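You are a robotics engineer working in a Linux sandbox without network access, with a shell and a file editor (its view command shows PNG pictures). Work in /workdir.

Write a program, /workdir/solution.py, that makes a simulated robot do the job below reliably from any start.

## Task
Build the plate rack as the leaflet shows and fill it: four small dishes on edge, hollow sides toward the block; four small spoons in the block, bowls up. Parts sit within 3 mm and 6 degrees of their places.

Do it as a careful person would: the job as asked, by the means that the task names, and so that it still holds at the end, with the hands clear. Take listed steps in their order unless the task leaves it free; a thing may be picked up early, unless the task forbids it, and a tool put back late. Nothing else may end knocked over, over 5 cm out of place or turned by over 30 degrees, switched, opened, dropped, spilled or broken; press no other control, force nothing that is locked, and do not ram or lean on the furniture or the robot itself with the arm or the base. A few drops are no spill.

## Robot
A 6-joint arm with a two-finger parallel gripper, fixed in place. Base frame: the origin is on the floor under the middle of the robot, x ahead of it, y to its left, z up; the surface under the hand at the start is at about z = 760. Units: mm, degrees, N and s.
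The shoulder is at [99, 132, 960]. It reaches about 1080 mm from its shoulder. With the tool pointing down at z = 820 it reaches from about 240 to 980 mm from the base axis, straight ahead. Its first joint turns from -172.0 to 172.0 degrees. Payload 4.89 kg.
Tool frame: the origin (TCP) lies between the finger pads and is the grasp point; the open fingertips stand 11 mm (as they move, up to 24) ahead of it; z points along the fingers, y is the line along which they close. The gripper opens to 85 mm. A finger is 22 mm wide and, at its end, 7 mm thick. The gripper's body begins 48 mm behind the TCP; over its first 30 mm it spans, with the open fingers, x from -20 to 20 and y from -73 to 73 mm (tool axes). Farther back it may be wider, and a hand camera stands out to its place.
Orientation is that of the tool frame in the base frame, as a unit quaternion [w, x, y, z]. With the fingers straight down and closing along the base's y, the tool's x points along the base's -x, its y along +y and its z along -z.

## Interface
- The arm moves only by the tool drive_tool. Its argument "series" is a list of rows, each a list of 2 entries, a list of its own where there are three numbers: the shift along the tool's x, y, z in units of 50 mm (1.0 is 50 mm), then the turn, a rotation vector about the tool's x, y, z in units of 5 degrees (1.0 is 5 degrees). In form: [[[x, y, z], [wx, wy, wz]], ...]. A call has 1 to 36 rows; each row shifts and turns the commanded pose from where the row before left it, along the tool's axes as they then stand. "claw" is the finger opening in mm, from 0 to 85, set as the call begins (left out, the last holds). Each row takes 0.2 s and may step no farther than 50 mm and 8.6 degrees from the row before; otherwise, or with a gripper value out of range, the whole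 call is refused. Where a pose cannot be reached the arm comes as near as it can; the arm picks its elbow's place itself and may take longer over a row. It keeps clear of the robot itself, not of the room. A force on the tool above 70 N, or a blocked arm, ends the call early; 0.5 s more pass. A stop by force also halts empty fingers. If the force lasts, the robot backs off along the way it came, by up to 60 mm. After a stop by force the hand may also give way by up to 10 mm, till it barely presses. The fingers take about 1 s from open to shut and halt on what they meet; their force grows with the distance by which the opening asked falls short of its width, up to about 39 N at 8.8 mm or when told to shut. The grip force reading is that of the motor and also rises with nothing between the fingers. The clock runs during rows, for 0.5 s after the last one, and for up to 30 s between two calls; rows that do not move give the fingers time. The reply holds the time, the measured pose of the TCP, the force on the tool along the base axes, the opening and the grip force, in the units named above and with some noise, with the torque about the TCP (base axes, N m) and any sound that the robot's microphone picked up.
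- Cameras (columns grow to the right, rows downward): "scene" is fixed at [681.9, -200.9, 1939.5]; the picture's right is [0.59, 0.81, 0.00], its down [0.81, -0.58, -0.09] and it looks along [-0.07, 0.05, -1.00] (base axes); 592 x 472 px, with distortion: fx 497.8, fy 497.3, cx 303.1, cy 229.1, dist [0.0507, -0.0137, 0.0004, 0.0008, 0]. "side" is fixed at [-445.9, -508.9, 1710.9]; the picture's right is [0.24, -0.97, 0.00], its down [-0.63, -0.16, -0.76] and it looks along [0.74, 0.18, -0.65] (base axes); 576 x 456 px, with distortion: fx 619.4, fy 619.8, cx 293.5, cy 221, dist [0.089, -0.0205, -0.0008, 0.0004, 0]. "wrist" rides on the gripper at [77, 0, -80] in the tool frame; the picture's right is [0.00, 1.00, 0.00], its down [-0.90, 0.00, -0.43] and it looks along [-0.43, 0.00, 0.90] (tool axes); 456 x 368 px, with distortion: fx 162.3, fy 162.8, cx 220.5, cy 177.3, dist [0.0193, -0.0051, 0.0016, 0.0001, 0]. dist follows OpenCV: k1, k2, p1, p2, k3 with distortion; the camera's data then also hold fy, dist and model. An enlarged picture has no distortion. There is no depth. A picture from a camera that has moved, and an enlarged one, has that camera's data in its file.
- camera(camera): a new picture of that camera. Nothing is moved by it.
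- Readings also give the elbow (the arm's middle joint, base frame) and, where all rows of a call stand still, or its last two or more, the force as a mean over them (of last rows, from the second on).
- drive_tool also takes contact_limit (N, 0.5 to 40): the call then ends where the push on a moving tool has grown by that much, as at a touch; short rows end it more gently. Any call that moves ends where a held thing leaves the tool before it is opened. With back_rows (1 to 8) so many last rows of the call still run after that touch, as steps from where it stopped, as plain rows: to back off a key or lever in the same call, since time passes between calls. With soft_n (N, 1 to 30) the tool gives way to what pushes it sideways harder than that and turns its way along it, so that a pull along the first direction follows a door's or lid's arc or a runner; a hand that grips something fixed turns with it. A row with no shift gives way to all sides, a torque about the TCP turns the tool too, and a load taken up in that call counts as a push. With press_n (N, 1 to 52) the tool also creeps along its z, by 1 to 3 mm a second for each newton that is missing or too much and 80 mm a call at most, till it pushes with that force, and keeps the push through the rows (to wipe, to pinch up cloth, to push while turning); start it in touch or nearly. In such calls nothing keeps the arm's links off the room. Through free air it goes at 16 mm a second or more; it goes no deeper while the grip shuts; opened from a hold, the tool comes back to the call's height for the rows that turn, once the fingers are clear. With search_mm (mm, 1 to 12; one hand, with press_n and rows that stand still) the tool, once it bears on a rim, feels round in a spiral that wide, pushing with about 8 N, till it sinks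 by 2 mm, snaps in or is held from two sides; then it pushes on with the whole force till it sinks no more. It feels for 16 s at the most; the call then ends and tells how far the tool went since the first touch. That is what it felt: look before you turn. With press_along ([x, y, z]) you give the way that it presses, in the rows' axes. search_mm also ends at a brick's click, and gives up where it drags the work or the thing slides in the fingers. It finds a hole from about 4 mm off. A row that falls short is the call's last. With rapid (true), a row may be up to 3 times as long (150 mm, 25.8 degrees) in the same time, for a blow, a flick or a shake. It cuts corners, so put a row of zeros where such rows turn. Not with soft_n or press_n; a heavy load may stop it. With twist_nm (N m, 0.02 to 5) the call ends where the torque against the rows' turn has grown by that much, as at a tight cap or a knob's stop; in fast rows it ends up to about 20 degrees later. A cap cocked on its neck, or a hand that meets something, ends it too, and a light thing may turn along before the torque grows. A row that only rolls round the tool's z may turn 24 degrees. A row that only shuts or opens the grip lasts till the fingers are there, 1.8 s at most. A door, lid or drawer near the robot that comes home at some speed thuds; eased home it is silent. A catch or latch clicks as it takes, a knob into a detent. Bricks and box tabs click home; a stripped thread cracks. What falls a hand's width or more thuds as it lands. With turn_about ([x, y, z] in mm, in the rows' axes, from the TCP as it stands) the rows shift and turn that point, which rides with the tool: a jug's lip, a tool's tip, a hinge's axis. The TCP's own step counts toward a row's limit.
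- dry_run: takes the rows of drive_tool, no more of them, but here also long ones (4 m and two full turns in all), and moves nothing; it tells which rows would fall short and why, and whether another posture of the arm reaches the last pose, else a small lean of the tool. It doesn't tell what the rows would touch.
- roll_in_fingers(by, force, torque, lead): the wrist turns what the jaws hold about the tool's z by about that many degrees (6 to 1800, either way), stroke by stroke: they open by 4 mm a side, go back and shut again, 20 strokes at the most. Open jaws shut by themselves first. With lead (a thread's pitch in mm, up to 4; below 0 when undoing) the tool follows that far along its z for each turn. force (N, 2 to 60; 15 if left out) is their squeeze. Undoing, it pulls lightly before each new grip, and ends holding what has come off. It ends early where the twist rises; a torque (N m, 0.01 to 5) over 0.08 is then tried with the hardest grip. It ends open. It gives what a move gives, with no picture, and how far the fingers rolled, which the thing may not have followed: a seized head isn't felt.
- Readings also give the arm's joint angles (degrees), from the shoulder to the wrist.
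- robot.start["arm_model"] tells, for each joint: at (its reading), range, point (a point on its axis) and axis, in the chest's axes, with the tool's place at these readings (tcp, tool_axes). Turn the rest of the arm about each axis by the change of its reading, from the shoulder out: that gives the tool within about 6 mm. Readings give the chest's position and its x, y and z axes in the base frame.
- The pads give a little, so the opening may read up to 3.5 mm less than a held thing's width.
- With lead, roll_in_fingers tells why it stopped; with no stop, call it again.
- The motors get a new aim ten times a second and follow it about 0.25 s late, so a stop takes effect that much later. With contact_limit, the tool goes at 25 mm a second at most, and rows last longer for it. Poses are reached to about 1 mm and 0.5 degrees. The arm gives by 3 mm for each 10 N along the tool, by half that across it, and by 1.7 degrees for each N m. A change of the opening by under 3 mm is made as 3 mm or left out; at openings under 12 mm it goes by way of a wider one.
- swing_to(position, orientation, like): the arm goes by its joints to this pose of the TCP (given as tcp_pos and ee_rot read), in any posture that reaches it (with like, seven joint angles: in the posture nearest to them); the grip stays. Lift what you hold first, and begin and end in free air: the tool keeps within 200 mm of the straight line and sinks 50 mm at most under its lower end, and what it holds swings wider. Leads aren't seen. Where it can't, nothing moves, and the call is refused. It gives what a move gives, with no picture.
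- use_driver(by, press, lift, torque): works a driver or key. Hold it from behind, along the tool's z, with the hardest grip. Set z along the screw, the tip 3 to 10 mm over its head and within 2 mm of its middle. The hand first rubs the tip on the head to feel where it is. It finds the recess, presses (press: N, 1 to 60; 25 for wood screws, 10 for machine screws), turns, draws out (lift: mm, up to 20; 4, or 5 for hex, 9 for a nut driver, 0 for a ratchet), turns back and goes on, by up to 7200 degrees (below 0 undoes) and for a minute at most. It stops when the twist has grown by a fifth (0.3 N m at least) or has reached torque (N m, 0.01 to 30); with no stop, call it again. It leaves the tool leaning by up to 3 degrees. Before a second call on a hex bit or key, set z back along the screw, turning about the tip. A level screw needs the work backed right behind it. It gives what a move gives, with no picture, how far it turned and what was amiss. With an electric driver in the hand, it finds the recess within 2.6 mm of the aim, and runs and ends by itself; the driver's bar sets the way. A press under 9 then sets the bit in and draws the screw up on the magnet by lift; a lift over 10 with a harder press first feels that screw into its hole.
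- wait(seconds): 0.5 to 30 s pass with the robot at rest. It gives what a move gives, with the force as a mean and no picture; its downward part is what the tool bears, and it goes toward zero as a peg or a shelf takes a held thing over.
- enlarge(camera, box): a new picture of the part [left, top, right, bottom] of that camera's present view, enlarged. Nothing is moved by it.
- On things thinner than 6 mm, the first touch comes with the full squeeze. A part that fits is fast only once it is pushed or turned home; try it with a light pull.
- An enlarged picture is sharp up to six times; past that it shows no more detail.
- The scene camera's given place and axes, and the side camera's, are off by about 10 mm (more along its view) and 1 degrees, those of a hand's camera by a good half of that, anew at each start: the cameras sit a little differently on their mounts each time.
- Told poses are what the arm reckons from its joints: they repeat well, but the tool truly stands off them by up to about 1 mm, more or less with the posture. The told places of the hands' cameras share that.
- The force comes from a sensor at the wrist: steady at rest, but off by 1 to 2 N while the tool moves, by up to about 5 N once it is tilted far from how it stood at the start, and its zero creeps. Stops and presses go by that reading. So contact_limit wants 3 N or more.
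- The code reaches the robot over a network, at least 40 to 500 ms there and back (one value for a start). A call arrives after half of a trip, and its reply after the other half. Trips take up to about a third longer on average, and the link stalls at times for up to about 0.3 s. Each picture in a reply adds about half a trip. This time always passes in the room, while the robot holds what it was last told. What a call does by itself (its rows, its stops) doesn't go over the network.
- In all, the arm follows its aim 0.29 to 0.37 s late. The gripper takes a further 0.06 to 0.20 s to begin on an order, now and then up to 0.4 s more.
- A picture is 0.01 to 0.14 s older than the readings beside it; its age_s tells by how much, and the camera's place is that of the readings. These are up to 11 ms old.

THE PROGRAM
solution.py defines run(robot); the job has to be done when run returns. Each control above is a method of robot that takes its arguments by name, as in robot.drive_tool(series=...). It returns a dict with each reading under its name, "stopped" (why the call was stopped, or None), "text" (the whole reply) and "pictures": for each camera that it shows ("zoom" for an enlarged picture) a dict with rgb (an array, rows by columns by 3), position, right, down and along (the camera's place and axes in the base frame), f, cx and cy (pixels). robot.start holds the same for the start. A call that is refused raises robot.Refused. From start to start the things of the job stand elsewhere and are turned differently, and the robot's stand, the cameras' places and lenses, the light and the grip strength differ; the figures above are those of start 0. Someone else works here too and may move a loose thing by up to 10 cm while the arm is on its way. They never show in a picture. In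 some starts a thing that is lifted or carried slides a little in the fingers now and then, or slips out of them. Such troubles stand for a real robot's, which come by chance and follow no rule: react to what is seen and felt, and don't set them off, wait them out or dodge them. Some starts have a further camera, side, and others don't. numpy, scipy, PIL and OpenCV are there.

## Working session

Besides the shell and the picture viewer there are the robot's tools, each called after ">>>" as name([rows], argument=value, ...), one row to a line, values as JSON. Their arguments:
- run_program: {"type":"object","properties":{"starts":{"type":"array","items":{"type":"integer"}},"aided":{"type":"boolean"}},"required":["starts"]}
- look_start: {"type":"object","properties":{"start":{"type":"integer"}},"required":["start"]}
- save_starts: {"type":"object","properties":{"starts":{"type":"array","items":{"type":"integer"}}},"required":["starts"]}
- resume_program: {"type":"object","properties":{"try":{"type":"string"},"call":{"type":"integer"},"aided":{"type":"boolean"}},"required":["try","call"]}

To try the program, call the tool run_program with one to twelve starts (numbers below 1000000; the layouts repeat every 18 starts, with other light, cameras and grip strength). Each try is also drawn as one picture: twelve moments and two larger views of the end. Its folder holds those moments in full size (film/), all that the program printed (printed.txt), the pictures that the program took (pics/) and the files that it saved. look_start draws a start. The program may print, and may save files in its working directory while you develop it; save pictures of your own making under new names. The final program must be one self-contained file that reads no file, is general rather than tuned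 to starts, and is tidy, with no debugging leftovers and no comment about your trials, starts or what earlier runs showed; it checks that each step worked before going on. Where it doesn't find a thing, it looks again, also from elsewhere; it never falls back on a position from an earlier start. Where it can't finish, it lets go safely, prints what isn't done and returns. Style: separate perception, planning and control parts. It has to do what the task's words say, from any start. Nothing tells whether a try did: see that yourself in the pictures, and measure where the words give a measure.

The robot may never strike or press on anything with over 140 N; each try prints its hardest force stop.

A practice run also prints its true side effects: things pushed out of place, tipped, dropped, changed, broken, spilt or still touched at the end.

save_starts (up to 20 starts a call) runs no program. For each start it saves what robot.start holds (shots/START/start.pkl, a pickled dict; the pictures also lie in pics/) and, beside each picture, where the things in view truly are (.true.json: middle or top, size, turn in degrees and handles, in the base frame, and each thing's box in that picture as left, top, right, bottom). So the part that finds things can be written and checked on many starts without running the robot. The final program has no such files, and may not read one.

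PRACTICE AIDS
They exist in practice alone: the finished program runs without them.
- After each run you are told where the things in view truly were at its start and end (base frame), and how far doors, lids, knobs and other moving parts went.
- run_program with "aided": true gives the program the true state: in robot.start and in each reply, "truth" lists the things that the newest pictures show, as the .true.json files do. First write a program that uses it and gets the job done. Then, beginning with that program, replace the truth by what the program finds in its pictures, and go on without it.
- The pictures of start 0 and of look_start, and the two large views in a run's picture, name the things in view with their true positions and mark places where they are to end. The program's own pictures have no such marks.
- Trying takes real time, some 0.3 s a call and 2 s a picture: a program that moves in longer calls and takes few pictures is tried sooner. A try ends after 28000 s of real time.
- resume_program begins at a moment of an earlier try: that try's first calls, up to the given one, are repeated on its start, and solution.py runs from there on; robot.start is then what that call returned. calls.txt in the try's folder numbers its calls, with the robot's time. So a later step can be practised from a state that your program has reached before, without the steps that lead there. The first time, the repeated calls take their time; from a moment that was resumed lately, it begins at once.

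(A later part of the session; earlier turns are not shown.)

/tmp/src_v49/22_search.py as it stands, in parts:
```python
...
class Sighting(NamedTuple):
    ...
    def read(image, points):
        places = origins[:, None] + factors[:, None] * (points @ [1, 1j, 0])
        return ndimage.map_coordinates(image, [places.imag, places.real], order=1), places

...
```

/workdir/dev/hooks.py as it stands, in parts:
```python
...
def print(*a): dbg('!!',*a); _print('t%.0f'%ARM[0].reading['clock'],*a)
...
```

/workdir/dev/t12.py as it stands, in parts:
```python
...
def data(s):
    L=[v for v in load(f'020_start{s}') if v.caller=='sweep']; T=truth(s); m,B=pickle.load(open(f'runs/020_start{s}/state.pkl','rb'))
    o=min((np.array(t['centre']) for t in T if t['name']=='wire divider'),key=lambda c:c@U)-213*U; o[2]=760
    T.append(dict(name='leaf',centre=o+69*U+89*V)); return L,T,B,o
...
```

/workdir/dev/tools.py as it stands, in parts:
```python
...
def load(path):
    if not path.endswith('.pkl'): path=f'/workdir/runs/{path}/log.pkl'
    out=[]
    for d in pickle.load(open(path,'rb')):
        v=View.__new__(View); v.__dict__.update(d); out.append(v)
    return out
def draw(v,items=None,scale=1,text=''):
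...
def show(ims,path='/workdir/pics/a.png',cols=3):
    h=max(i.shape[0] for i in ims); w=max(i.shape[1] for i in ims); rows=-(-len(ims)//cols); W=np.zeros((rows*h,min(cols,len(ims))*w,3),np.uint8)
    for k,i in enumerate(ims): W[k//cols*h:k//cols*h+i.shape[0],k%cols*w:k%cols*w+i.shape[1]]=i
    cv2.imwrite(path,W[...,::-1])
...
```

>>> run_program(starts=[0,1,2,3,4,5,6,7,8,9,10,11], aided=true)

```text
start 0: the program ran to its end; ended at 629 s after 358 calls; force stops 0; side effects: none; picture: runs/051_start0/film.png
truly, at the start (base frame, mm): plate rack base middle [606.0, -216.0, 776.0], turned -131.0 degrees; wire divider middle [464.0, -384.0, 833.0], turned -135.0 degrees; wire divider middle [442.0, -407.0, 833.0], turned -135.0 degrees; wire divider middle [419.0, -429.0, 833.0], turned -135.0 degrees; wire divider middle [396.0, -452.0, 833.0], turned -135.0 degrees; wire divider middle [374.0, -475.0, 833.0], turned -135.0 degrees; small steel dish middle [868.0, 112.0, 777.0], turned 47.0 degrees; small steel dish middle [755.0, -10.0, 777.0], turned 47.0 degrees; small steel dish middle [1042.0, 26.0, 777.0], turned 57.0 degrees; small steel dish middle [877.0, -122.0, 777.0], turned 47.0 degrees; spoon block middle [386.0, -321.0, 798.0], turned -48.0 degrees; small steel spoon middle [318.0, -464.0, 778.0], turned -135.0 degrees; small steel spoon middle [296.0, -487.0, 778.0], turned -135.0 degrees; small steel spoon middle [273.0, -509.0, 778.0], turned -135.0 degrees; small steel spoon middle [250.0, -532.0, 778.0], turned -135.0 degrees; large blue board middle [873.0, -5.0, 764.0], turned -133.0 degrees
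truly, at the end (base frame, mm): plate rack base middle [606.0, -216.0, 776.0], turned -132.0 degrees; wire divider middle [690.0, -122.0, 831.0], turned -131.0 degrees; wire divider middle [637.0, -176.0, 789.0], turned 47.0 degrees; wire divider middle [401.0, -448.0, 846.0], turned -135.0 degrees; wire divider middle [395.0, -454.0, 833.0], turned -135.0 degrees; wire divider middle [373.0, -475.0, 833.0], turned -135.0 degrees; small steel dish middle [868.0, 112.0, 777.0], turned 47.0 degrees; small steel dish middle [755.0, -10.0, 777.0], turned 47.0 degrees; small steel dish middle [1042.0, 26.0, 777.0], turned 57.0 degrees; small steel dish middle [877.0, -122.0, 777.0], turned 47.0 degrees; spoon block middle [386.0, -321.0, 798.0], turned -48.0 degrees; small steel spoon middle [318.0, -464.0, 778.0], turned -135.0 degrees; small steel spoon middle [296.0, -487.0, 778.0], turned -135.0 degrees; small steel spoon middle [273.0, -509.0, 778.0], turned -135.0 degrees; small steel spoon middle [250.0, -532.0, 778.0], turned -135.0 degrees; small blue board middle [350.0, -442.0, 771.0], turned -135.0 degrees
t356 base clean [([690.0, -122.0, 831.0], 0), ([442.0, -407.0, 833.0], 3), ([419.0, -430.0, 833.0], 3), ([396.0, -452.0, 833.0], 3), ([374.0, -475.0, 833.0], 3)]
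t414 drop d 8
t500 base [([690.0, -122.0, 831.0], 0), ([637.0, -176.0, 789.0], 95), ([419.0, -430.0, 833.0], 3), ([396.0, -452.0, 833.0], 3), ([374.0, -475.0, 833.0], 3)]
t558 drop d 19
t628 holder [([690.0, -122.0, 831.0], 0), ([637.0, -176.0, 789.0], 95), ([401.0, -448.0, 846.0], 12), ([395.0, -454.0, 833.0], 6), ([373.0, -475.0, 833.0], 4)]

start 1: the program ran to its end; ended at 508 s after 354 calls; force stops 0; side effects: none; picture: runs/051_start1/film.png
truly, at the start (base frame, mm): plate rack base middle [533.0, -216.0, 776.0], turned -138.0 degrees; wire divider middle [394.0, -384.0, 833.0], turned -135.0 degrees; wire divider middle [371.0, -407.0, 833.0], turned -135.0 degrees; wire divider middle [348.0, -429.0, 833.0], turned -135.0 degrees; wire divider middle [326.0, -452.0, 833.0], turned -135.0 degrees; wire divider middle [303.0, -475.0, 833.0], turned -135.0 degrees; small steel dish middle [800.0, 118.0, 777.0], turned 54.0 degrees; small steel dish middle [702.0, -15.0, 777.0], turned 54.0 degrees; small steel dish middle [995.0, 7.0, 777.0], turned 132.0 degrees; small steel dish middle [836.0, -114.0, 777.0], turned 54.0 degrees; spoon block middle [267.0, -337.0, 798.0], turned -45.0 degrees; small steel spoon middle [248.0, -464.0, 778.0], turned -135.0 degrees; small steel spoon middle [225.0, -487.0, 778.0], turned -135.0 degrees; small steel spoon middle [202.0, -509.0, 778.0], turned -135.0 degrees; small steel spoon middle [180.0, -532.0, 778.0], turned -135.0 degrees; small blue board middle [279.0, -442.0, 771.0], turned -135.0 degrees
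truly, at the end (base frame, mm): plate rack base middle [534.0, -216.0, 776.0], turned -139.0 degrees; wire divider middle [630.0, -131.0, 831.0], turned -139.0 degrees; wire divider middle [620.0, -141.0, 843.0], turned -139.0 degrees; wire divider middle [338.0, -440.0, 838.0], turned -135.0 degrees; wire divider middle [324.0, -454.0, 833.0], turned -135.0 degrees; wire divider middle [303.0, -475.0, 833.0], turned -135.0 degrees; small steel dish middle [800.0, 118.0, 777.0], turned 54.0 degrees; small steel dish middle [702.0, -15.0, 777.0], turned 54.0 degrees; small steel dish middle [995.0, 7.0, 777.0], turned 132.0 degrees; small steel dish middle [836.0, -114.0, 777.0], turned 54.0 degrees; spoon block middle [267.0, -337.0, 798.0], turned -45.0 degrees; small steel spoon middle [248.0, -464.0, 778.0], turned -135.0 degrees; small steel spoon middle [225.0, -487.0, 778.0], turned -135.0 degrees; small steel spoon middle [202.0, -509.0, 778.0], turned -135.0 degrees; small steel spoon middle [180.0, -532.0, 778.0], turned -135.0 degrees; small blue board middle [279.0, -442.0, 771.0], turned -135.0 degrees
t286 base clean [([625.0, -135.0, 831.0], 3), ([371.0, -407.0, 833.0], 3), ([348.0, -429.0, 833.0], 3), ([326.0, -452.0, 833.0], 3), ([303.0, -475.0, 833.0], 3)]
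t335 drop d 26
t392 base [([630.0, -131.0, 831.0], 3), ([620.0, -141.0, 843.0], 14), ([348.0, -430.0, 833.0], 3), ([326.0, -452.0, 833.0], 3), ([303.0, -475.0, 833.0], 3)]
t444 drop d 33
t508 holder [([630.0, -131.0, 831.0], 3), ([620.0, -141.0, 843.0], 14), ([338.0, -440.0, 838.0], 17), ([324.0, -454.0, 833.0], 6), ([303.0, -475.0, 833.0], 3)]

start 2: the program ran to its end; ended at 472 s after 294 calls; force stops 0; side effects: none; picture: runs/051_start2/film.png
truly, at the start (base frame, mm): plate rack base middle [526.0, -202.0, 776.0], turned -144.0 degrees; wire divider middle [394.0, -384.0, 833.0], turned -135.0 degrees; wire divider middle [371.0, -407.0, 833.0], turned -135.0 degrees; wire divider middle [348.0, -429.0, 833.0], turned -135.0 degrees; wire divider middle [326.0, -452.0, 833.0], turned -135.0 degrees; wire divider middle [303.0, -475.0, 833.0], turned -135.0 degrees; small steel dish middle [800.0, 118.0, 777.0], turned 45.0 degrees; small steel dish middle [683.0, 0.0, 777.0], turned 45.0 degrees; small steel dish middle [1005.0, 10.0, 777.0], turned -126.0 degrees; small steel dish middle [859.0, -168.0, 777.0], turned 48.0 degrees; spoon block middle [267.0, -337.0, 798.0], turned -45.0 degrees; small steel spoon middle [248.0, -464.0, 778.0], turned -135.0 degrees; small steel spoon middle [225.0, -487.0, 778.0], turned -135.0 degrees; small steel spoon middle [202.0, -509.0, 778.0], turned -135.0 degrees; small steel spoon middle [180.0, -532.0, 778.0], turned -135.0 degrees; large blue board middle [801.0, 0.0, 764.0], turned -135.0 degrees
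truly, at the end (base frame, mm): plate rack base middle [529.0, -201.0, 776.0], turned -145.0 degrees; wire divider middle [629.0, -130.0, 831.0], turned -145.0 degrees; wire divider middle [607.0, -147.0, 831.0], turned -145.0 degrees; wire divider middle [347.0, -431.0, 833.0], turned -135.0 degrees; wire divider middle [325.0, -452.0, 833.0], turned -135.0 degrees; wire divider middle [303.0, -475.0, 833.0], turned -135.0 degrees; small steel dish middle [800.0, 118.0, 777.0], turned 45.0 degrees; small steel dish middle [683.0, 0.0, 777.0], turned 45.0 degrees; small steel dish middle [1005.0, 10.0, 777.0], turned -126.0 degrees; small steel dish middle [859.0, -168.0, 777.0], turned 48.0 degrees; spoon block middle [267.0, -337.0, 798.0], turned -45.0 degrees; small steel spoon middle [248.0, -464.0, 778.0], turned -135.0 degrees; small steel spoon middle [225.0, -487.0, 778.0], turned -135.0 degrees; small steel spoon middle [202.0, -509.0, 778.0], turned -135.0 degrees; small steel spoon middle [180.0, -532.0, 778.0], turned -135.0 degrees; small blue board middle [279.0, -442.0, 771.0], turned -135.0 degrees
t426 base clean [([629.0, -130.0, 831.0], 2), ([607.0, -147.0, 831.0], 0), ([348.0, -430.0, 833.0], 3), ([326.0, -452.0, 833.0], 3), ([303.0, -475.0, 833.0], 3)]
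t472 it does not come up

start 3: the program ran to its end; ended at 648 s after 361 calls; force stops 0; side effects: none; picture: runs/051_start3/film.png
truly, at the start (base frame, mm): plate rack base middle [544.0, -233.0, 776.0], turned -135.0 degrees; wire divider middle [394.0, -384.0, 833.0], turned -135.0 degrees; wire divider middle [371.0, -407.0, 833.0], turned -135.0 degrees; wire divider middle [348.0, -429.0, 833.0], turned -135.0 degrees; wire divider middle [326.0, -452.0, 833.0], turned -135.0 degrees; wire divider middle [303.0, -475.0, 833.0], turned -135.0 degrees; small steel dish middle [811.0, 118.0, 777.0], turned 46.0 degrees; small steel dish middle [696.0, -1.0, 777.0], turned 46.0 degrees; small steel dish middle [986.0, -35.0, 777.0], turned -113.0 degrees; small steel dish middle [838.0, -145.0, 777.0], turned 53.0 degrees; spoon block middle [342.0, -253.0, 796.0], turned -66.0 degrees; small steel spoon middle [248.0, -464.0, 778.0], turned -135.0 degrees; small steel spoon middle [225.0, -487.0, 778.0], turned -135.0 degrees; small steel spoon middle [202.0, -509.0, 778.0], turned -135.0 degrees; small steel spoon middle [180.0, -532.0, 778.0], turned -135.0 degrees; plate rack leaflet middle [626.0, -413.0, 893.0], turned -135.0 degrees
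truly, at the end (base frame, mm): plate rack base middle [545.0, -234.0, 776.0], turned -135.0 degrees; wire divider middle [635.0, -144.0, 831.0], turned -135.0 degrees; wire divider middle [579.0, -197.0, 789.0], turned 46.0 degrees; wire divider middle [330.0, -449.0, 846.0], turned -135.0 degrees; wire divider middle [324.0, -454.0, 833.0], turned -135.0 degrees; wire divider middle [303.0, -475.0, 833.0], turned -135.0 degrees; small steel dish middle [811.0, 118.0, 777.0], turned 46.0 degrees; small steel dish middle [696.0, -1.0, 777.0], turned 46.0 degrees; small steel dish middle [986.0, -35.0, 777.0], turned -113.0 degrees; small steel dish middle [838.0, -145.0, 777.0], turned 53.0 degrees; spoon block middle [342.0, -253.0, 796.0], turned -66.0 degrees; small steel spoon middle [248.0, -464.0, 778.0], turned -135.0 degrees; small steel spoon middle [225.0, -487.0, 778.0], turned -135.0 degrees; small steel spoon middle [202.0, -509.0, 778.0], turned -135.0 degrees; small steel spoon middle [180.0, -532.0, 778.0], turned -135.0 degrees; small blue board middle [279.0, -442.0, 771.0], turned -135.0 degrees
t369 base clean [([633.0, -146.0, 831.0], 0), ([371.0, -407.0, 833.0], 3), ([348.0, -430.0, 833.0], 3), ([326.0, -452.0, 833.0], 3), ([303.0, -475.0, 833.0], 3)]
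t432 drop d 7
t503 base [([635.0, -144.0, 831.0], 2), ([579.0, -197.0, 789.0], 95), ([348.0, -430.0, 833.0], 3), ([326.0, -452.0, 833.0], 3), ([303.0, -475.0, 833.0], 3)]
t570 drop d 14
t647 holder [([635.0, -144.0, 831.0], 2), ([579.0, -197.0, 789.0], 95), ([330.0, -449.0, 846.0], 11), ([324.0, -454.0, 833.0], 6), ([303.0, -475.0, 833.0], 4)]

start 4: the program ran to its end; ended at 366 s after 243 calls; force stops 0; side effects: none; picture: runs/051_start4/film.png
truly, at the start (base frame, mm): plate rack base middle [651.0, -339.0, 776.0], turned -135.0 degrees; wire divider middle [500.0, -490.0, 833.0], turned -135.0 degrees; wire divider middle [477.0, -513.0, 833.0], turned -135.0 degrees; wire divider middle [454.0, -536.0, 833.0], turned -135.0 degrees; wire divider middle [432.0, -558.0, 833.0], turned -135.0 degrees; wire divider middle [409.0, -581.0, 833.0], turned -135.0 degrees; small steel dish middle [926.0, 21.0, 777.0], turned 43.0 degrees; small steel dish middle [804.0, -92.0, 777.0], turned 43.0 degrees; small steel dish middle [1085.0, -74.0, 777.0], turned -145.0 degrees; small steel dish middle [957.0, -231.0, 777.0], turned 52.0 degrees; spoon block middle [491.0, -296.0, 790.0], turned 101.0 degrees; small steel spoon middle [354.0, -570.0, 778.0], turned -135.0 degrees; small steel spoon middle [331.0, -593.0, 778.0], turned -135.0 degrees; small steel spoon middle [308.0, -615.0, 778.0], turned -135.0 degrees; small steel spoon middle [286.0, -638.0, 778.0], turned -135.0 degrees
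truly, at the end (base frame, mm): plate rack base middle [651.0, -340.0, 776.0], turned -135.0 degrees; wire divider middle [740.0, -252.0, 831.0], turned -135.0 degrees; wire divider middle [475.0, -514.0, 833.0], turned -135.0 degrees; wire divider middle [454.0, -536.0, 833.0], turned -135.0 degrees; wire divider middle [432.0, -558.0, 833.0], turned -135.0 degrees; wire divider middle [409.0, -581.0, 833.0], turned -135.0 degrees; small steel dish middle [926.0, 21.0, 777.0], turned 43.0 degrees; small steel dish middle [804.0, -92.0, 777.0], turned 43.0 degrees; small steel dish middle [1085.0, -74.0, 777.0], turned -145.0 degrees; small steel dish middle [957.0, -231.0, 777.0], turned 52.0 degrees; spoon block middle [491.0, -296.0, 790.0], turned 101.0 degrees; small steel spoon middle [354.0, -570.0, 778.0], turned -135.0 degrees; small steel spoon middle [331.0, -593.0, 778.0], turned -135.0 degrees; small steel spoon middle [308.0, -615.0, 778.0], turned -135.0 degrees; small steel spoon middle [286.0, -638.0, 778.0], turned -135.0 degrees; small blue board middle [385.0, -548.0, 771.0], turned -135.0 degrees
t326 base clean [([740.0, -252.0, 831.0], 0), ([477.0, -513.0, 833.0], 3), ([454.0, -536.0, 833.0], 3), ([432.0, -558.0, 833.0], 3), ([409.0, -581.0, 833.0], 3)]
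t366 it does not come up

start 5: the program ran to its end; ended at 626 s after 357 calls; force stops 0; side effects: none; picture: runs/051_start5/film.png
truly, at the start (base frame, mm): plate rack base middle [643.0, -330.0, 776.0], turned -137.0 degrees; wire divider middle [500.0, -490.0, 833.0], turned -135.0 degrees; wire divider middle [477.0, -513.0, 833.0], turned -135.0 degrees; wire divider middle [454.0, -536.0, 833.0], turned -135.0 degrees; wire divider middle [432.0, -558.0, 833.0], turned -135.0 degrees; wire divider middle [409.0, -581.0, 833.0], turned -135.0 degrees; small steel dish middle [929.0, 10.0, 777.0], turned 46.0 degrees; small steel dish middle [814.0, -109.0, 777.0], turned 46.0 degrees; small steel dish middle [1048.0, -105.0, 777.0], turned 46.0 degrees; small steel dish middle [984.0, -290.0, 776.0], turned -141.0 degrees; spoon block middle [381.0, -417.0, 798.0], turned 162.0 degrees; small steel spoon middle [353.0, -570.0, 778.0], turned -135.0 degrees; small steel spoon middle [331.0, -593.0, 778.0], turned -135.0 degrees; small steel spoon middle [308.0, -615.0, 778.0], turned -135.0 degrees; small steel spoon middle [286.0, -638.0, 778.0], turned -135.0 degrees
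truly, at the end (base frame, mm): plate rack base middle [647.0, -329.0, 776.0], turned -138.0 degrees; wire divider middle [738.0, -246.0, 831.0], turned -138.0 degrees; wire divider middle [673.0, -311.0, 789.0], turned 41.0 degrees; wire divider middle [438.0, -548.0, 844.0], turned -134.0 degrees; wire divider middle [430.0, -560.0, 833.0], turned -135.0 degrees; wire divider middle [409.0, -581.0, 833.0], turned -135.0 degrees; small steel dish middle [929.0, 10.0, 777.0], turned 46.0 degrees; small steel dish middle [814.0, -109.0, 777.0], turned 46.0 degrees; small steel dish middle [1048.0, -105.0, 777.0], turned 46.0 degrees; small steel dish middle [984.0, -290.0, 776.0], turned -141.0 degrees; spoon block middle [381.0, -417.0, 798.0], turned 162.0 degrees; small steel spoon middle [353.0, -570.0, 778.0], turned -135.0 degrees; small steel spoon middle [331.0, -593.0, 778.0], turned -135.0 degrees; small steel spoon middle [308.0, -615.0, 778.0], turned -135.0 degrees; small steel spoon middle [286.0, -638.0, 778.0], turned -135.0 degrees; small blue board middle [385.0, -548.0, 771.0], turned -135.0 degrees
t362 base clean [([738.0, -246.0, 831.0], 3), ([477.0, -513.0, 833.0], 3), ([454.0, -536.0, 833.0], 3), ([432.0, -558.0, 833.0], 3), ([409.0, -581.0, 833.0], 3)]
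t418 drop d 31
t496 base [([738.0, -246.0, 831.0], 3), ([673.0, -311.0, 789.0], 95), ([454.0, -536.0, 833.0], 3), ([432.0, -558.0, 833.0], 3), ([409.0, -581.0, 833.0], 3)]
t548 drop d 28
t625 holder [([738.0, -246.0, 831.0], 3), ([673.0, -311.0, 789.0], 95), ([438.0, -548.0, 844.0], 18), ([430.0, -560.0, 833.0], 6), ([409.0, -581.0, 833.0], 4)]

start 6: the program ran to its end; ended at 628 s after 378 calls; force stops 0; side effects: none; picture: runs/051_start6/film.png
truly, at the start (base frame, mm): plate rack base middle [509.0, -269.0, 776.0], turned -135.0 degrees; wire divider middle [358.0, -420.0, 833.0], turned -135.0 degrees; wire divider middle [336.0, -442.0, 833.0], turned -135.0 degrees; wire divider middle [313.0, -465.0, 833.0], turned -135.0 degrees; wire divider middle [290.0, -487.0, 833.0], turned -135.0 degrees; wire divider middle [268.0, -510.0, 833.0], turned -135.0 degrees; small steel dish middle [765.0, 73.0, 777.0], turned 45.0 degrees; small steel dish middle [648.0, -44.0, 777.0], turned 45.0 degrees; small steel dish middle [938.0, -48.0, 777.0], turned 80.0 degrees; small steel dish middle [798.0, -208.0, 777.0], turned -124.0 degrees; spoon block middle [344.0, -240.0, 790.0], turned 110.0 degrees; small steel spoon middle [212.0, -499.0, 778.0], turned -135.0 degrees; small steel spoon middle [189.0, -522.0, 778.0], turned -135.0 degrees; small steel spoon middle [167.0, -545.0, 778.0], turned -135.0 degrees; small steel spoon middle [144.0, -567.0, 778.0], turned -135.0 degrees; plate rack leaflet middle [590.0, -449.0, 893.0], turned -135.0 degrees
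truly, at the end (base frame, mm): plate rack base middle [509.0, -269.0, 776.0], turned -135.0 degrees; wire divider middle [600.0, -179.0, 831.0], turned -135.0 degrees; wire divider middle [597.0, -186.0, 845.0], turned -133.0 degrees; wire divider middle [292.0, -475.0, 843.0], turned -125.0 degrees; wire divider middle [289.0, -489.0, 833.0], turned -135.0 degrees; wire divider middle [267.0, -511.0, 833.0], turned -135.0 degrees; small steel dish middle [765.0, 73.0, 777.0], turned 45.0 degrees; small steel dish middle [648.0, -44.0, 777.0], turned 45.0 degrees; small steel dish middle [938.0, -48.0, 777.0], turned 80.0 degrees; small steel dish middle [798.0, -208.0, 777.0], turned -124.0 degrees; spoon block middle [344.0, -240.0, 790.0], turned 110.0 degrees; small steel spoon middle [212.0, -499.0, 778.0], turned -135.0 degrees; small steel spoon middle [189.0, -522.0, 778.0], turned -135.0 degrees; small steel spoon middle [167.0, -545.0, 778.0], turned -135.0 degrees; small steel spoon middle [144.0, -567.0, 778.0], turned -135.0 degrees; small blue board middle [244.0, -477.0, 771.0], turned -135.0 degrees
t346 base clean [([599.0, -180.0, 831.0], 2), ([335.0, -442.0, 833.0], 3), ([313.0, -465.0, 833.0], 3), ([290.0, -488.0, 833.0], 3), ([268.0, -510.0, 833.0], 3)]
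t420 drop d 10
t497 base [([600.0, -179.0, 831.0], 3), ([597.0, -186.0, 845.0], 5), ([313.0, -465.0, 833.0], 3), ([290.0, -488.0, 833.0], 3), ([267.0, -510.0, 833.0], 3)]
t558 drop d 21
t628 holder [([600.0, -179.0, 831.0], 3), ([597.0, -186.0, 845.0], 5), ([292.0, -475.0, 843.0], 22), ([289.0, -489.0, 833.0], 6), ([267.0, -511.0, 833.0], 4)]

start 7: the program ran to its end; ended at 553 s after 315 calls; force stops 0; side effects: none; picture: runs/051_start7/film.png
truly, at the start (base frame, mm): plate rack base middle [580.0, -269.0, 776.0], turned -135.0 degrees; wire divider middle [429.0, -420.0, 833.0], turned -135.0 degrees; wire divider middle [406.0, -442.0, 833.0], turned -135.0 degrees; wire divider middle [384.0, -465.0, 833.0], turned -135.0 degrees; wire divider middle [361.0, -487.0, 833.0], turned -135.0 degrees; wire divider middle [338.0, -510.0, 833.0], turned -135.0 degrees; small steel dish middle [852.0, 81.0, 777.0], turned 40.0 degrees; small steel dish middle [724.0, -25.0, 777.0], turned 40.0 degrees; small steel dish middle [1025.0, -77.0, 777.0], turned -34.0 degrees; small steel dish middle [831.0, -152.0, 777.0], turned 40.0 degrees; spoon block middle [315.0, -332.0, 798.0], turned -64.0 degrees; small steel spoon middle [283.0, -499.0, 778.0], turned -135.0 degrees; small steel spoon middle [260.0, -522.0, 778.0], turned -135.0 degrees; small steel spoon middle [238.0, -545.0, 778.0], turned -135.0 degrees; small steel spoon middle [215.0, -567.0, 778.0], turned -135.0 degrees
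truly, at the end (base frame, mm): plate rack base middle [583.0, -268.0, 776.0], turned -136.0 degrees; wire divider middle [672.0, -181.0, 831.0], turned -136.0 degrees; wire divider middle [650.0, -203.0, 831.0], turned -136.0 degrees; wire divider middle [389.0, -394.0, 785.0], turned 135.0 degrees; wire divider middle [359.0, -489.0, 833.0], turned -135.0 degrees; wire divider middle [338.0, -510.0, 833.0], turned -135.0 degrees; small steel dish middle [852.0, 81.0, 777.0], turned 40.0 degrees; small steel dish middle [724.0, -25.0, 777.0], turned 40.0 degrees; small steel dish middle [1025.0, -77.0, 777.0], turned -34.0 degrees; small steel dish middle [831.0, -152.0, 777.0], turned 40.0 degrees; spoon block middle [315.0, -332.0, 798.0], turned -64.0 degrees; small steel spoon middle [283.0, -499.0, 778.0], turned -135.0 degrees; small steel spoon middle [260.0, -522.0, 778.0], turned -135.0 degrees; small steel spoon middle [238.0, -545.0, 778.0], turned -135.0 degrees; small steel spoon middle [215.0, -567.0, 778.0], turned -135.0 degrees; small blue board middle [315.0, -477.0, 771.0], turned -135.0 degrees
t492 base clean [([672.0, -181.0, 831.0], 0), ([650.0, -203.0, 831.0], 2), ([384.0, -465.0, 833.0], 3), ([361.0, -488.0, 833.0], 3), ([338.0, -510.0, 833.0], 3)]
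t553 the arm was stopped: stopped in row 9: the held thing left the tool; the commanded pose is now the measured one

start 8: the program ran to its end; ended at 551 s after 357 calls; force stops 0; side effects: none; picture: runs/051_start8/film.png
truly, at the start (base frame, mm): plate rack base middle [615.0, -163.0, 776.0], turned -135.0 degrees; wire divider middle [464.0, -314.0, 833.0], turned -135.0 degrees; wire divider middle [442.0, -336.0, 833.0], turned -135.0 degrees; wire divider middle [419.0, -359.0, 833.0], turned -135.0 degrees; wire divider middle [396.0, -381.0, 833.0], turned -135.0 degrees; wire divider middle [374.0, -404.0, 833.0], turned -135.0 degrees; small steel dish middle [880.0, 183.0, 777.0], turned 45.0 degrees; small steel dish middle [762.0, 67.0, 777.0], turned 45.0 degrees; small steel dish middle [1053.0, 85.0, 777.0], turned 61.0 degrees; small steel dish middle [878.0, -51.0, 777.0], turned 45.0 degrees; spoon block middle [463.0, -136.0, 790.0], turned -38.0 degrees; small steel spoon middle [318.0, -393.0, 778.0], turned -135.0 degrees; small steel spoon middle [296.0, -416.0, 778.0], turned -135.0 degrees; small steel spoon middle [273.0, -439.0, 778.0], turned -135.0 degrees; small steel spoon middle [250.0, -461.0, 778.0], turned -135.0 degrees; large blue board middle [879.0, 66.0, 764.0], turned -135.0 degrees
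truly, at the end (base frame, mm): plate rack base middle [615.0, -163.0, 776.0], turned -135.0 degrees; wire divider middle [702.0, -76.0, 831.0], turned -135.0 degrees; wire divider middle [635.0, -146.0, 789.0], turned 43.0 degrees; wire divider middle [397.0, -372.0, 845.0], turned -132.0 degrees; wire divider middle [395.0, -383.0, 833.0], turned -135.0 degrees; wire divider middle [373.0, -404.0, 833.0], turned -135.0 degrees; small steel dish middle [880.0, 183.0, 777.0], turned 45.0 degrees; small steel dish middle [762.0, 67.0, 777.0], turned 45.0 degrees; small steel dish middle [1053.0, 85.0, 777.0], turned 61.0 degrees; small steel dish middle [878.0, -51.0, 777.0], turned 45.0 degrees; spoon block middle [463.0, -136.0, 790.0], turned -38.0 degrees; small steel spoon middle [318.0, -393.0, 778.0], turned -135.0 degrees; small steel spoon middle [296.0, -416.0, 778.0], turned -135.0 degrees; small steel spoon middle [273.0, -439.0, 778.0], turned -135.0 degrees; small steel spoon middle [250.0, -461.0, 778.0], turned -135.0 degrees; small blue board middle [350.0, -371.0, 771.0], turned -135.0 degrees
t311 base clean [([702.0, -76.0, 831.0], 2), ([442.0, -336.0, 833.0], 3), ([419.0, -359.0, 833.0], 3), ([396.0, -382.0, 833.0], 3), ([374.0, -404.0, 833.0], 3)]
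t366 drop d 32
t427 base [([702.0, -76.0, 831.0], 2), ([635.0, -146.0, 789.0], 95), ([419.0, -359.0, 833.0], 3), ([396.0, -382.0, 833.0], 3), ([374.0, -404.0, 833.0], 3)]
t484 drop d 20
t550 holder [([702.0, -76.0, 831.0], 2), ([635.0, -146.0, 789.0], 95), ([397.0, -372.0, 845.0], 16), ([395.0, -383.0, 833.0], 6), ([373.0, -404.0, 833.0], 4)]

start 9: the program ran to its end; ended at 686 s after 424 calls; force stops 0; side effects: none; picture: runs/051_start9/film.png
truly, at the start (base frame, mm): plate rack base middle [686.0, -304.0, 776.0], turned -135.0 degrees; wire divider middle [535.0, -455.0, 833.0], turned -135.0 degrees; wire divider middle [512.0, -478.0, 833.0], turned -135.0 degrees; wire divider middle [490.0, -500.0, 833.0], turned -135.0 degrees; wire divider middle [467.0, -523.0, 833.0], turned -135.0 degrees; wire divider middle [444.0, -545.0, 833.0], turned -135.0 degrees; small steel dish middle [912.0, 56.0, 777.0], turned 50.0 degrees; small steel dish middle [806.0, -71.0, 777.0], turned 50.0 degrees; small steel dish middle [1120.0, -12.0, 776.0], turned 9.0 degrees; small steel dish middle [933.0, -178.0, 777.0], turned 50.0 degrees; spoon block middle [622.0, -162.0, 790.0], turned 96.0 degrees; small steel spoon middle [389.0, -535.0, 778.0], turned -135.0 degrees; small steel spoon middle [366.0, -557.0, 778.0], turned -135.0 degrees; small steel spoon middle [344.0, -580.0, 778.0], turned -135.0 degrees; small steel spoon middle [321.0, -603.0, 778.0], turned -135.0 degrees
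truly, at the end (base frame, mm): plate rack base middle [686.0, -304.0, 776.0], turned -135.0 degrees; wire divider middle [777.0, -214.0, 831.0], turned -135.0 degrees; wire divider middle [752.0, -239.0, 831.0], turned -135.0 degrees; wire divider middle [772.0, -219.0, 845.0], turned -134.0 degrees; wire divider middle [448.0, -538.0, 845.0], turned -135.0 degrees; wire divider middle [443.0, -547.0, 833.0], turned -135.0 degrees; small steel dish middle [912.0, 56.0, 777.0], turned 50.0 degrees; small steel dish middle [806.0, -71.0, 777.0], turned 50.0 degrees; small steel dish middle [1120.0, -12.0, 776.0], turned 9.0 degrees; small steel dish middle [933.0, -178.0, 777.0], turned 50.0 degrees; spoon block middle [622.0, -162.0, 790.0], turned 96.0 degrees; small steel spoon middle [389.0, -535.0, 778.0], turned -135.0 degrees; small steel spoon middle [366.0, -557.0, 778.0], turned -135.0 degrees; small steel spoon middle [344.0, -580.0, 778.0], turned -135.0 degrees; small steel spoon middle [321.0, -603.0, 778.0], turned -135.0 degrees; small blue board middle [421.0, -513.0, 771.0], turned -135.0 degrees
t433 base clean [([775.0, -216.0, 831.0], 0), ([752.0, -239.0, 831.0], 1), ([490.0, -500.0, 833.0], 3), ([467.0, -523.0, 833.0], 3), ([444.0, -546.0, 833.0], 3)]
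t490 drop d 26
t565 base [([777.0, -214.0, 831.0], 3), ([752.0, -239.0, 831.0], 1), ([772.0, -219.0, 845.0], 4), ([467.0, -523.0, 833.0], 3), ([444.0, -546.0, 833.0], 3)]
t614 drop d 19
t686 holder [([777.0, -214.0, 831.0], 3), ([752.0, -239.0, 831.0], 1), ([772.0, -219.0, 845.0], 4), ([448.0, -538.0, 845.0], 14), ([443.0, -547.0, 833.0], 6)]

start 10: the program ran to its end; ended at 508 s after 377 calls; force stops 0; side effects: none; picture: runs/051_start10/film.png
truly, at the start (base frame, mm): plate rack base middle [509.0, -269.0, 776.0], turned -135.0 degrees; wire divider middle [358.0, -420.0, 833.0], turned -135.0 degrees; wire divider middle [336.0, -442.0, 833.0], turned -135.0 degrees; wire divider middle [313.0, -465.0, 833.0], turned -135.0 degrees; wire divider middle [290.0, -487.0, 833.0], turned -135.0 degrees; wire divider middle [268.0, -510.0, 833.0], turned -135.0 degrees; small steel dish middle [794.0, 83.0, 777.0], turned 39.0 degrees; small steel dish middle [665.0, -22.0, 777.0], turned 39.0 degrees; small steel dish middle [924.0, -37.0, 777.0], turned -50.0 degrees; small steel dish middle [770.0, -150.0, 777.0], turned 39.0 degrees; spoon block middle [365.0, -206.0, 790.0], turned 169.0 degrees; small steel spoon middle [212.0, -499.0, 778.0], turned -135.0 degrees; small steel spoon middle [190.0, -522.0, 778.0], turned -135.0 degrees; small steel spoon middle [167.0, -545.0, 778.0], turned -135.0 degrees; small steel spoon middle [144.0, -567.0, 778.0], turned -135.0 degrees; lid middle [173.0, -817.0, 997.0], turned 45.0 degrees
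truly, at the end (base frame, mm): plate rack base middle [509.0, -269.0, 776.0], turned -135.0 degrees; wire divider middle [598.0, -181.0, 831.0], turned -135.0 degrees; wire divider middle [541.0, -236.0, 789.0], turned 44.0 degrees; wire divider middle [300.0, -484.0, 845.0], turned -137.0 degrees; wire divider middle [289.0, -489.0, 833.0], turned -135.0 degrees; wire divider middle [267.0, -510.0, 833.0], turned -135.0 degrees; small steel dish middle [794.0, 83.0, 777.0], turned 39.0 degrees; small steel dish middle [665.0, -22.0, 777.0], turned 39.0 degrees; small steel dish middle [924.0, -37.0, 777.0], turned -50.0 degrees; small steel dish middle [770.0, -150.0, 777.0], turned 39.0 degrees; spoon block middle [365.0, -206.0, 790.0], turned 169.0 degrees; small steel spoon middle [212.0, -499.0, 778.0], turned -135.0 degrees; small steel spoon middle [190.0, -522.0, 778.0], turned -135.0 degrees; small steel spoon middle [167.0, -545.0, 778.0], turned -135.0 degrees; small steel spoon middle [144.0, -567.0, 778.0], turned -135.0 degrees; small blue board middle [244.0, -477.0, 771.0], turned -135.0 degrees
t279 base clean [([598.0, -181.0, 831.0], 0), ([336.0, -442.0, 833.0], 3), ([313.0, -465.0, 833.0], 3), ([290.0, -488.0, 833.0], 3), ([268.0, -510.0, 833.0], 3)]
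t342 drop d 8
t404 base [([598.0, -181.0, 831.0], 0), ([541.0, -236.0, 789.0], 95), ([313.0, -465.0, 833.0], 3), ([290.0, -488.0, 833.0], 3), ([268.0, -510.0, 833.0], 3)]
t454 drop d 21
t508 holder [([598.0, -181.0, 831.0], 0), ([541.0, -236.0, 789.0], 95), ([300.0, -484.0, 845.0], 16), ([289.0, -489.0, 833.0], 6), ([267.0, -510.0, 833.0], 4)]

start 11: the program ran to its end; ended at 496 s after 358 calls; force stops 0; side effects: none; picture: runs/051_start11/film.png
truly, at the start (base frame, mm): plate rack base middle [613.0, -225.0, 776.0], turned -136.0 degrees; wire divider middle [464.0, -384.0, 833.0], turned -135.0 degrees; wire divider middle [442.0, -407.0, 833.0], turned -135.0 degrees; wire divider middle [419.0, -429.0, 833.0], turned -135.0 degrees; wire divider middle [396.0, -452.0, 833.0], turned -135.0 degrees; wire divider middle [374.0, -475.0, 833.0], turned -135.0 degrees; small steel dish middle [876.0, 110.0, 777.0], turned 46.0 degrees; small steel dish middle [762.0, -11.0, 777.0], turned 46.0 degrees; small steel dish middle [1046.0, 17.0, 777.0], turned 62.0 degrees; small steel dish middle [923.0, -149.0, 777.0], turned 174.0 degrees; spoon block middle [404.0, -267.0, 797.0], turned 132.0 degrees; small steel spoon middle [318.0, -464.0, 778.0], turned -135.0 degrees; small steel spoon middle [296.0, -487.0, 778.0], turned -135.0 degrees; small steel spoon middle [273.0, -509.0, 778.0], turned -135.0 degrees; small steel spoon middle [250.0, -532.0, 778.0], turned -135.0 degrees; large blue board middle [879.0, -8.0, 764.0], turned -134.0 degrees
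truly, at the end (base frame, mm): plate rack base middle [613.0, -225.0, 776.0], turned -136.0 degrees; wire divider middle [706.0, -136.0, 831.0], turned -136.0 degrees; wire divider middle [690.0, -147.0, 842.0], turned -138.0 degrees; wire divider middle [400.0, -452.0, 847.0], turned -135.0 degrees; wire divider middle [395.0, -454.0, 833.0], turned -135.0 degrees; wire divider middle [374.0, -475.0, 833.0], turned -135.0 degrees; small steel dish middle [876.0, 110.0, 777.0], turned 46.0 degrees; small steel dish middle [762.0, -11.0, 777.0], turned 46.0 degrees; small steel dish middle [1046.0, 17.0, 777.0], turned 62.0 degrees; small steel dish middle [923.0, -149.0, 777.0], turned 174.0 degrees; spoon block middle [404.0, -267.0, 797.0], turned 132.0 degrees; small steel spoon middle [318.0, -464.0, 778.0], turned -135.0 degrees; small steel spoon middle [296.0, -487.0, 778.0], turned -135.0 degrees; small steel spoon middle [273.0, -509.0, 778.0], turned -135.0 degrees; small steel spoon middle [250.0, -532.0, 778.0], turned -135.0 degrees; small blue board middle [350.0, -442.0, 771.0], turned -135.0 degrees
t284 base clean [([702.0, -140.0, 831.0], 2), ([442.0, -407.0, 833.0], 3), ([419.0, -430.0, 833.0], 3), ([396.0, -452.0, 833.0], 3), ([374.0, -475.0, 833.0], 3)]
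t334 drop d 39
t393 base [([706.0, -136.0, 831.0], 3), ([690.0, -147.0, 842.0], 19), ([419.0, -430.0, 833.0], 3), ([396.0, -452.0, 833.0], 3), ([374.0, -475.0, 833.0], 3)]
t437 drop d 9
t496 holder [([706.0, -136.0, 831.0], 3), ([690.0, -147.0, 842.0], 19), ([400.0, -452.0, 847.0], 8), ([395.0, -454.0, 833.0], 6), ([374.0, -475.0, 833.0], 4)]
```

```bash
cd /workdir; for s in 2 4 7; do grep -A8 "== take" runs/051_start$s/debug.txt | tail -9 | cut -c1-190; echo; done; cat > /tmp/v.py <<'E'
exec(open('/workdir/dev/tools.py').read().split("if __name__")[0])
ims=[]
for s,label in [(0,'holder'),(6,'base'),(9,'base'),(6,'holder'),(1,'holder')]:
    run=f'051_start{s}'; L=load(run); D=[d for d in pickle.load(open(f'/workdir/runs/{run}/data.pkl','rb')) if d['label']==label][0]
    for i in D['top'][:2]+D['slant']:
        im=L[i].rgb; sc=255/max(im.shape[:2]); ims.append(draw(L[i],[],sc,f'{s} {label} {i}'))
    ims+=[ims[0]*0]*(-len(ims)%6)
print(D['truth'][0])
show(ims,cols=6)
E
python3 /tmp/v.py
```

```text
t321   load [44] q0.58 [ 0.43 -0.15 -0.32] [ 0.02 -0.16 -0.01]
t324   creep True [-0.8   0.17  0.26] F [1.0, -0.2, -1.5]
--
t459 == take divider w 15.8  merit 14 direct z [ 0.    0.41 -0.91] at [ 0. -7. 16.]
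t460   fit confirm divider [61] q0.55 n67 [-0.01  0.03 -0.08] [ 0.1  -0.09  0.18]
t467   creep True [-0.09 -0.04 -0.3 ] F [1.3, 0.9, -0.2]
t469 grip 0 [ 350.3 -428.   910.9] F [1.19, 0.77, -0.1] w 6.1 g 42.1  
t472   stop {'contact_limit': 12} [ 350.1 -428.1  936.1] F [1.3, 0.7, -0.3] w 0.0 g 35.4 stopped in row 6: the held thing left the tool; th 
t472 !! it does not come up

t200   load [32] q0.57 [ 0.24 -0.07 -0.1 ] [-0.11 -0.43 -0.02]
t202   creep True [-0.34 -0.35 -0.17] F [1.1, 0.9, 0.0]
--
t350 == take divider w 15.9  merit 12 direct z [ 0.    0.41 -0.91] at [ 0. -7. 16.]
t351   fit confirm divider [49] q0.58 n69 [-0.1  -0.61 -0.42] [ 0.25 -0.12 -0.09]
t361   creep True [-0.39 -0.17  0.11] F [1.8, 0.9, 1.0]
t364 grip 0 [ 478.7 -511.   911.7] F [1.65, 0.23, 1.83] w 6.1 g 40.3  
t366   stop {'contact_limit': 12} [ 478.7 -510.5  936.9] F [1.7, 0.4, 0.5] w 0.0 g 33.7 stopped in row 6: the held thing left the tool; th 
t366 !! it does not come up

t344   creep True [-0.27  0.21 -0.31] F [-0.5, 0.2, -0.9]
--
t527 == take divider w 16.0  merit 14 direct z [ 0.    0.41 -0.91] at [ 0. -7. 16.]
t528   fit confirm divider [61] q0.57 n65 [0.42 0.43 0.28] [-0.03 -0.06 -0.  ]
t540   creep True [-0.46 -0.18 -0.59] F [-0.4, 0.2, -0.4]
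t543 grip 0 [ 385.5 -463.6  909.8] F [-0.48, 0.41, -0.41] w 6.1 g 36.2  
t547   load [62] q0.51 [0.33 0.06 0.12] [ 0.29  0.01 -0.06]
t553   stop {} [ 419.1 -430.8 1059.8] F [-0.7, 0.2, -0.7] w 0.0 g 30.8 stopped in row 9: the held thing left the tool; th 
t553 !! the arm was stopped: stopped in row 9: the held thing left the tool; the commanded pose is now the measured one

{'name': 'wire divider', 'centre': [630.0, -131.0, 831.0], 'size': [6.0, 124.0, 130.0], 'yaw': -139.0, 'tilt': 3, 'foot_top_z': [766.0, 896.0]}
```

View /workdir/pics/a.png

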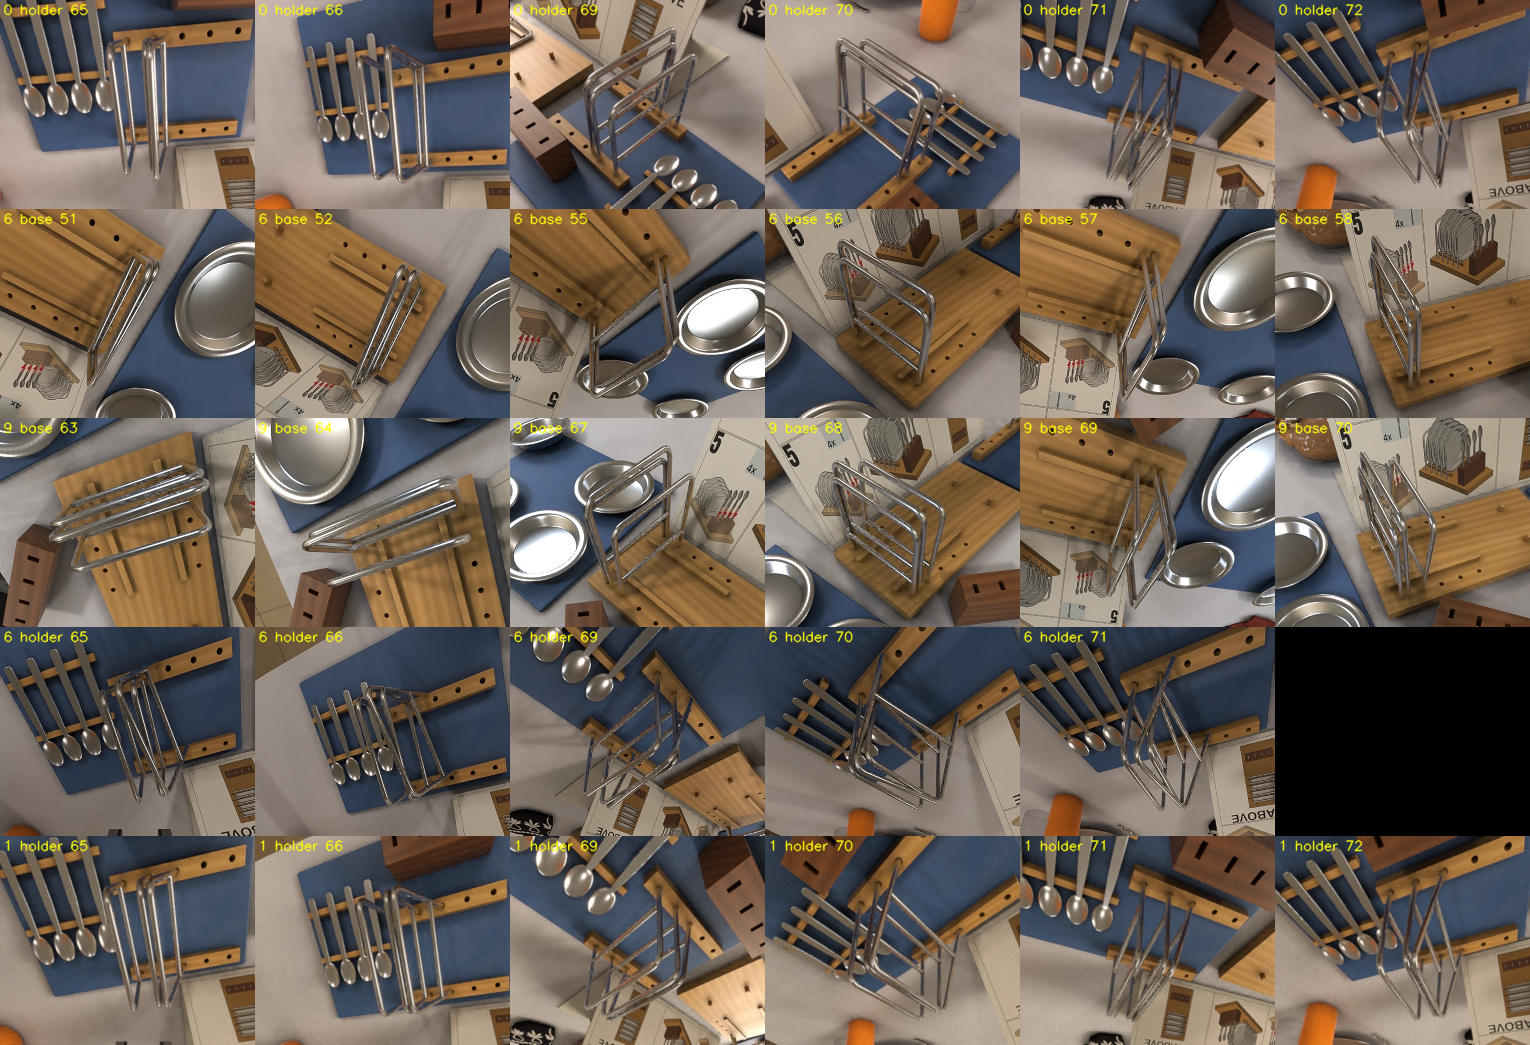

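```bash
cd /workdir; for s in 0 1 2 3 4 5 6 7 8 9 10 11; do echo "start $s"; grep "grip 0\|  load\|left the" runs/051_start$s/debug.txt | sed -e 's/\[.*\] F \[.*\] w/w/' | cut -c1-90 | tail -5; done
```

```text
start 0
t227   load [32] q0.68 [ 0.43 -0.11 -0.3 ] [-0.08 -0.   -0.03]
t395 grip 0 w 5.9 g 37.1  
t400   load [50] q0.58 [ 0.37 -0.2  -0.54] [ 0.81 -0.39 -0.03]
t542 grip 0 w 5.9 g 37.2  
t546   load [64] q0.61 [ 0.89 -0.18  0.32] [-0.36 -0.11  0.02]
start 1
t198   load [32] q0.65 [ 0.36 -0.12 -0.56] [-0.09 -0.27 -0.09]
t318 grip 0 w 6.0 g 39.5  
t322   load [50] q0.60 [ 0.9   0.03 -0.05] [0.51 0.01 0.03]
t430 grip 0 w 6.0 g 40.4  
t434   load [64] q0.49 [0.22 0.1  0.23] [ 0.25 -0.01  0.  ]
start 2
t308 grip 0 w 5.8 g 42.4  
t312   load [42] q0.64 [0.35 0.07 0.04] [ 0.22 -0.39 -0.07]
t321   load [44] q0.58 [ 0.43 -0.15 -0.32] [ 0.02 -0.16 -0.01]
t469 grip 0 w 6.1 g 42.1  
t472   stop {'contact_limit': 12} w 0.0 g 35.4 stopped in row 6: the held thing left the t
start 3
t254   load [32] q0.69 [ 0.38 -0.1  -0.21] [-0.29 -0.27 -0.04]
t412 grip 0 w 6.1 g 36.7  
t417   load [50] q0.68 [ 0.63 -0.15 -0.49] [ 0.5   0.19 -0.02]
t552 grip 0 w 6.1 g 37.2  
t557   load [64] q0.54 [-0.63  0.23  0.56] [ 0.16  0.09 -0.06]
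start 4
t189 grip 0 w 5.5 g 39.6  
t192   load [30] q0.46 [ 0.76 -0.23 -0.62] [-0.1  -0.45 -0.05]
t200   load [32] q0.57 [ 0.24 -0.07 -0.1 ] [-0.11 -0.43 -0.02]
t364 grip 0 w 6.1 g 40.3  
t366   stop {'contact_limit': 12} w 0.0 g 33.7 stopped in row 6: the held thing left the t
start 5
t209   load [32] q0.68 [0.3  0.47 0.07] [3.03 0.49 0.03]
t401 grip 0 w 6.1 g 38.0  
t405   load [50] q0.65 [ 0.99 -0.23 -0.71] [ 0.27 -0.26 -0.09]
t533 grip 0 w 6.1 g 38.3  
t537   load [64] q0.67 [ 0.3  -0.24  0.58] [-0.22 -0.21 -0.02]
start 6
t230   load [32] q0.65 [ 0.61 -0.15 -0.35] [-0.1  -0.16 -0.05]
t392 grip 0 w 5.9 g 42.3  
t396   load [50] q0.70 [-0.52  0.19  0.47] [-0.12 -0.65 -0.07]
t542 grip 0 w 5.9 g 42.3  
t546   load [64] q0.65 [-0.87  0.21  0.49] [ 0.36 -0.35 -0.02]
start 7
t341   load [44] q0.54 [ 0.66 -0.19 -0.73] [ 0.01 -0.71 -0.06]
t543 grip 0 w 6.1 g 36.2  
t547   load [62] q0.51 [0.33 0.06 0.12] [ 0.29  0.01 -0.06]
t553   stop {} w 0.0 g 30.8 stopped in row 9: the held thing left the tool; th 
t553 !! the arm was stopped: stopped in row 9: the held thing left the tool; the commanded
start 8
t211   load [32] q0.65 [ 0.41 -0.11 -0.16] [-0.23 -0.18  0.01]
t349 grip 0 w 6.0 g 41.8  
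t353   load [50] q0.65 [ 0.78 -0.07 -0.32] [ 0.54 -0.   -0.02]
t469 grip 0 w 6.0 g 42.7  
t473   load [64] q0.69 [ 0.51 -0.12 -0.32] [0.32 0.2  0.01]
start 9
t304   load [44] q0.63 [ 0.   -0.05 -0.17] [-0.06 -0.33 -0.08]
t474 grip 0 w 6.1 g 27.5  
t478   load [62] q0.67 [ 1.05 -0.13  0.28] [0.04 0.15 0.02]
t600 grip 0 w 6.1 g 27.7  
t604   load [76] q0.70 [-0.01  0.03  0.12] [-0.5   0.28  0.05]
start 10
t189   load [32] q0.69 [ 0.08 -0.02 -0.01] [-0.01 -0.08 -0.02]
t317 grip 0 w 5.9 g 26.2  
t320   load [50] q0.65 [-0.39  0.09  0.21] [-0.04 -0.43 -0.06]
t441 grip 0 w 5.9 g 26.7  
t445   load [64] q0.70 [-0.53  0.1   0.21] [-0.33 -0.43 -0.05]
start 11
t188   load [32] q0.66 [ 0.4  -0.16 -0.46] [ 0.04 -0.26 -0.09]
t318 grip 0 w 5.9 g 28.0  
t322   load [50] q0.70 [ 0.63 -0.05 -0.22] [ 0.25 -0.02 -0.03]
t424 grip 0 w 5.9 g 27.8  
t427   load [64] q0.66 [-0.23 -0.02 -0.1 ] [ 0.5  -0.07 -0.02]
```

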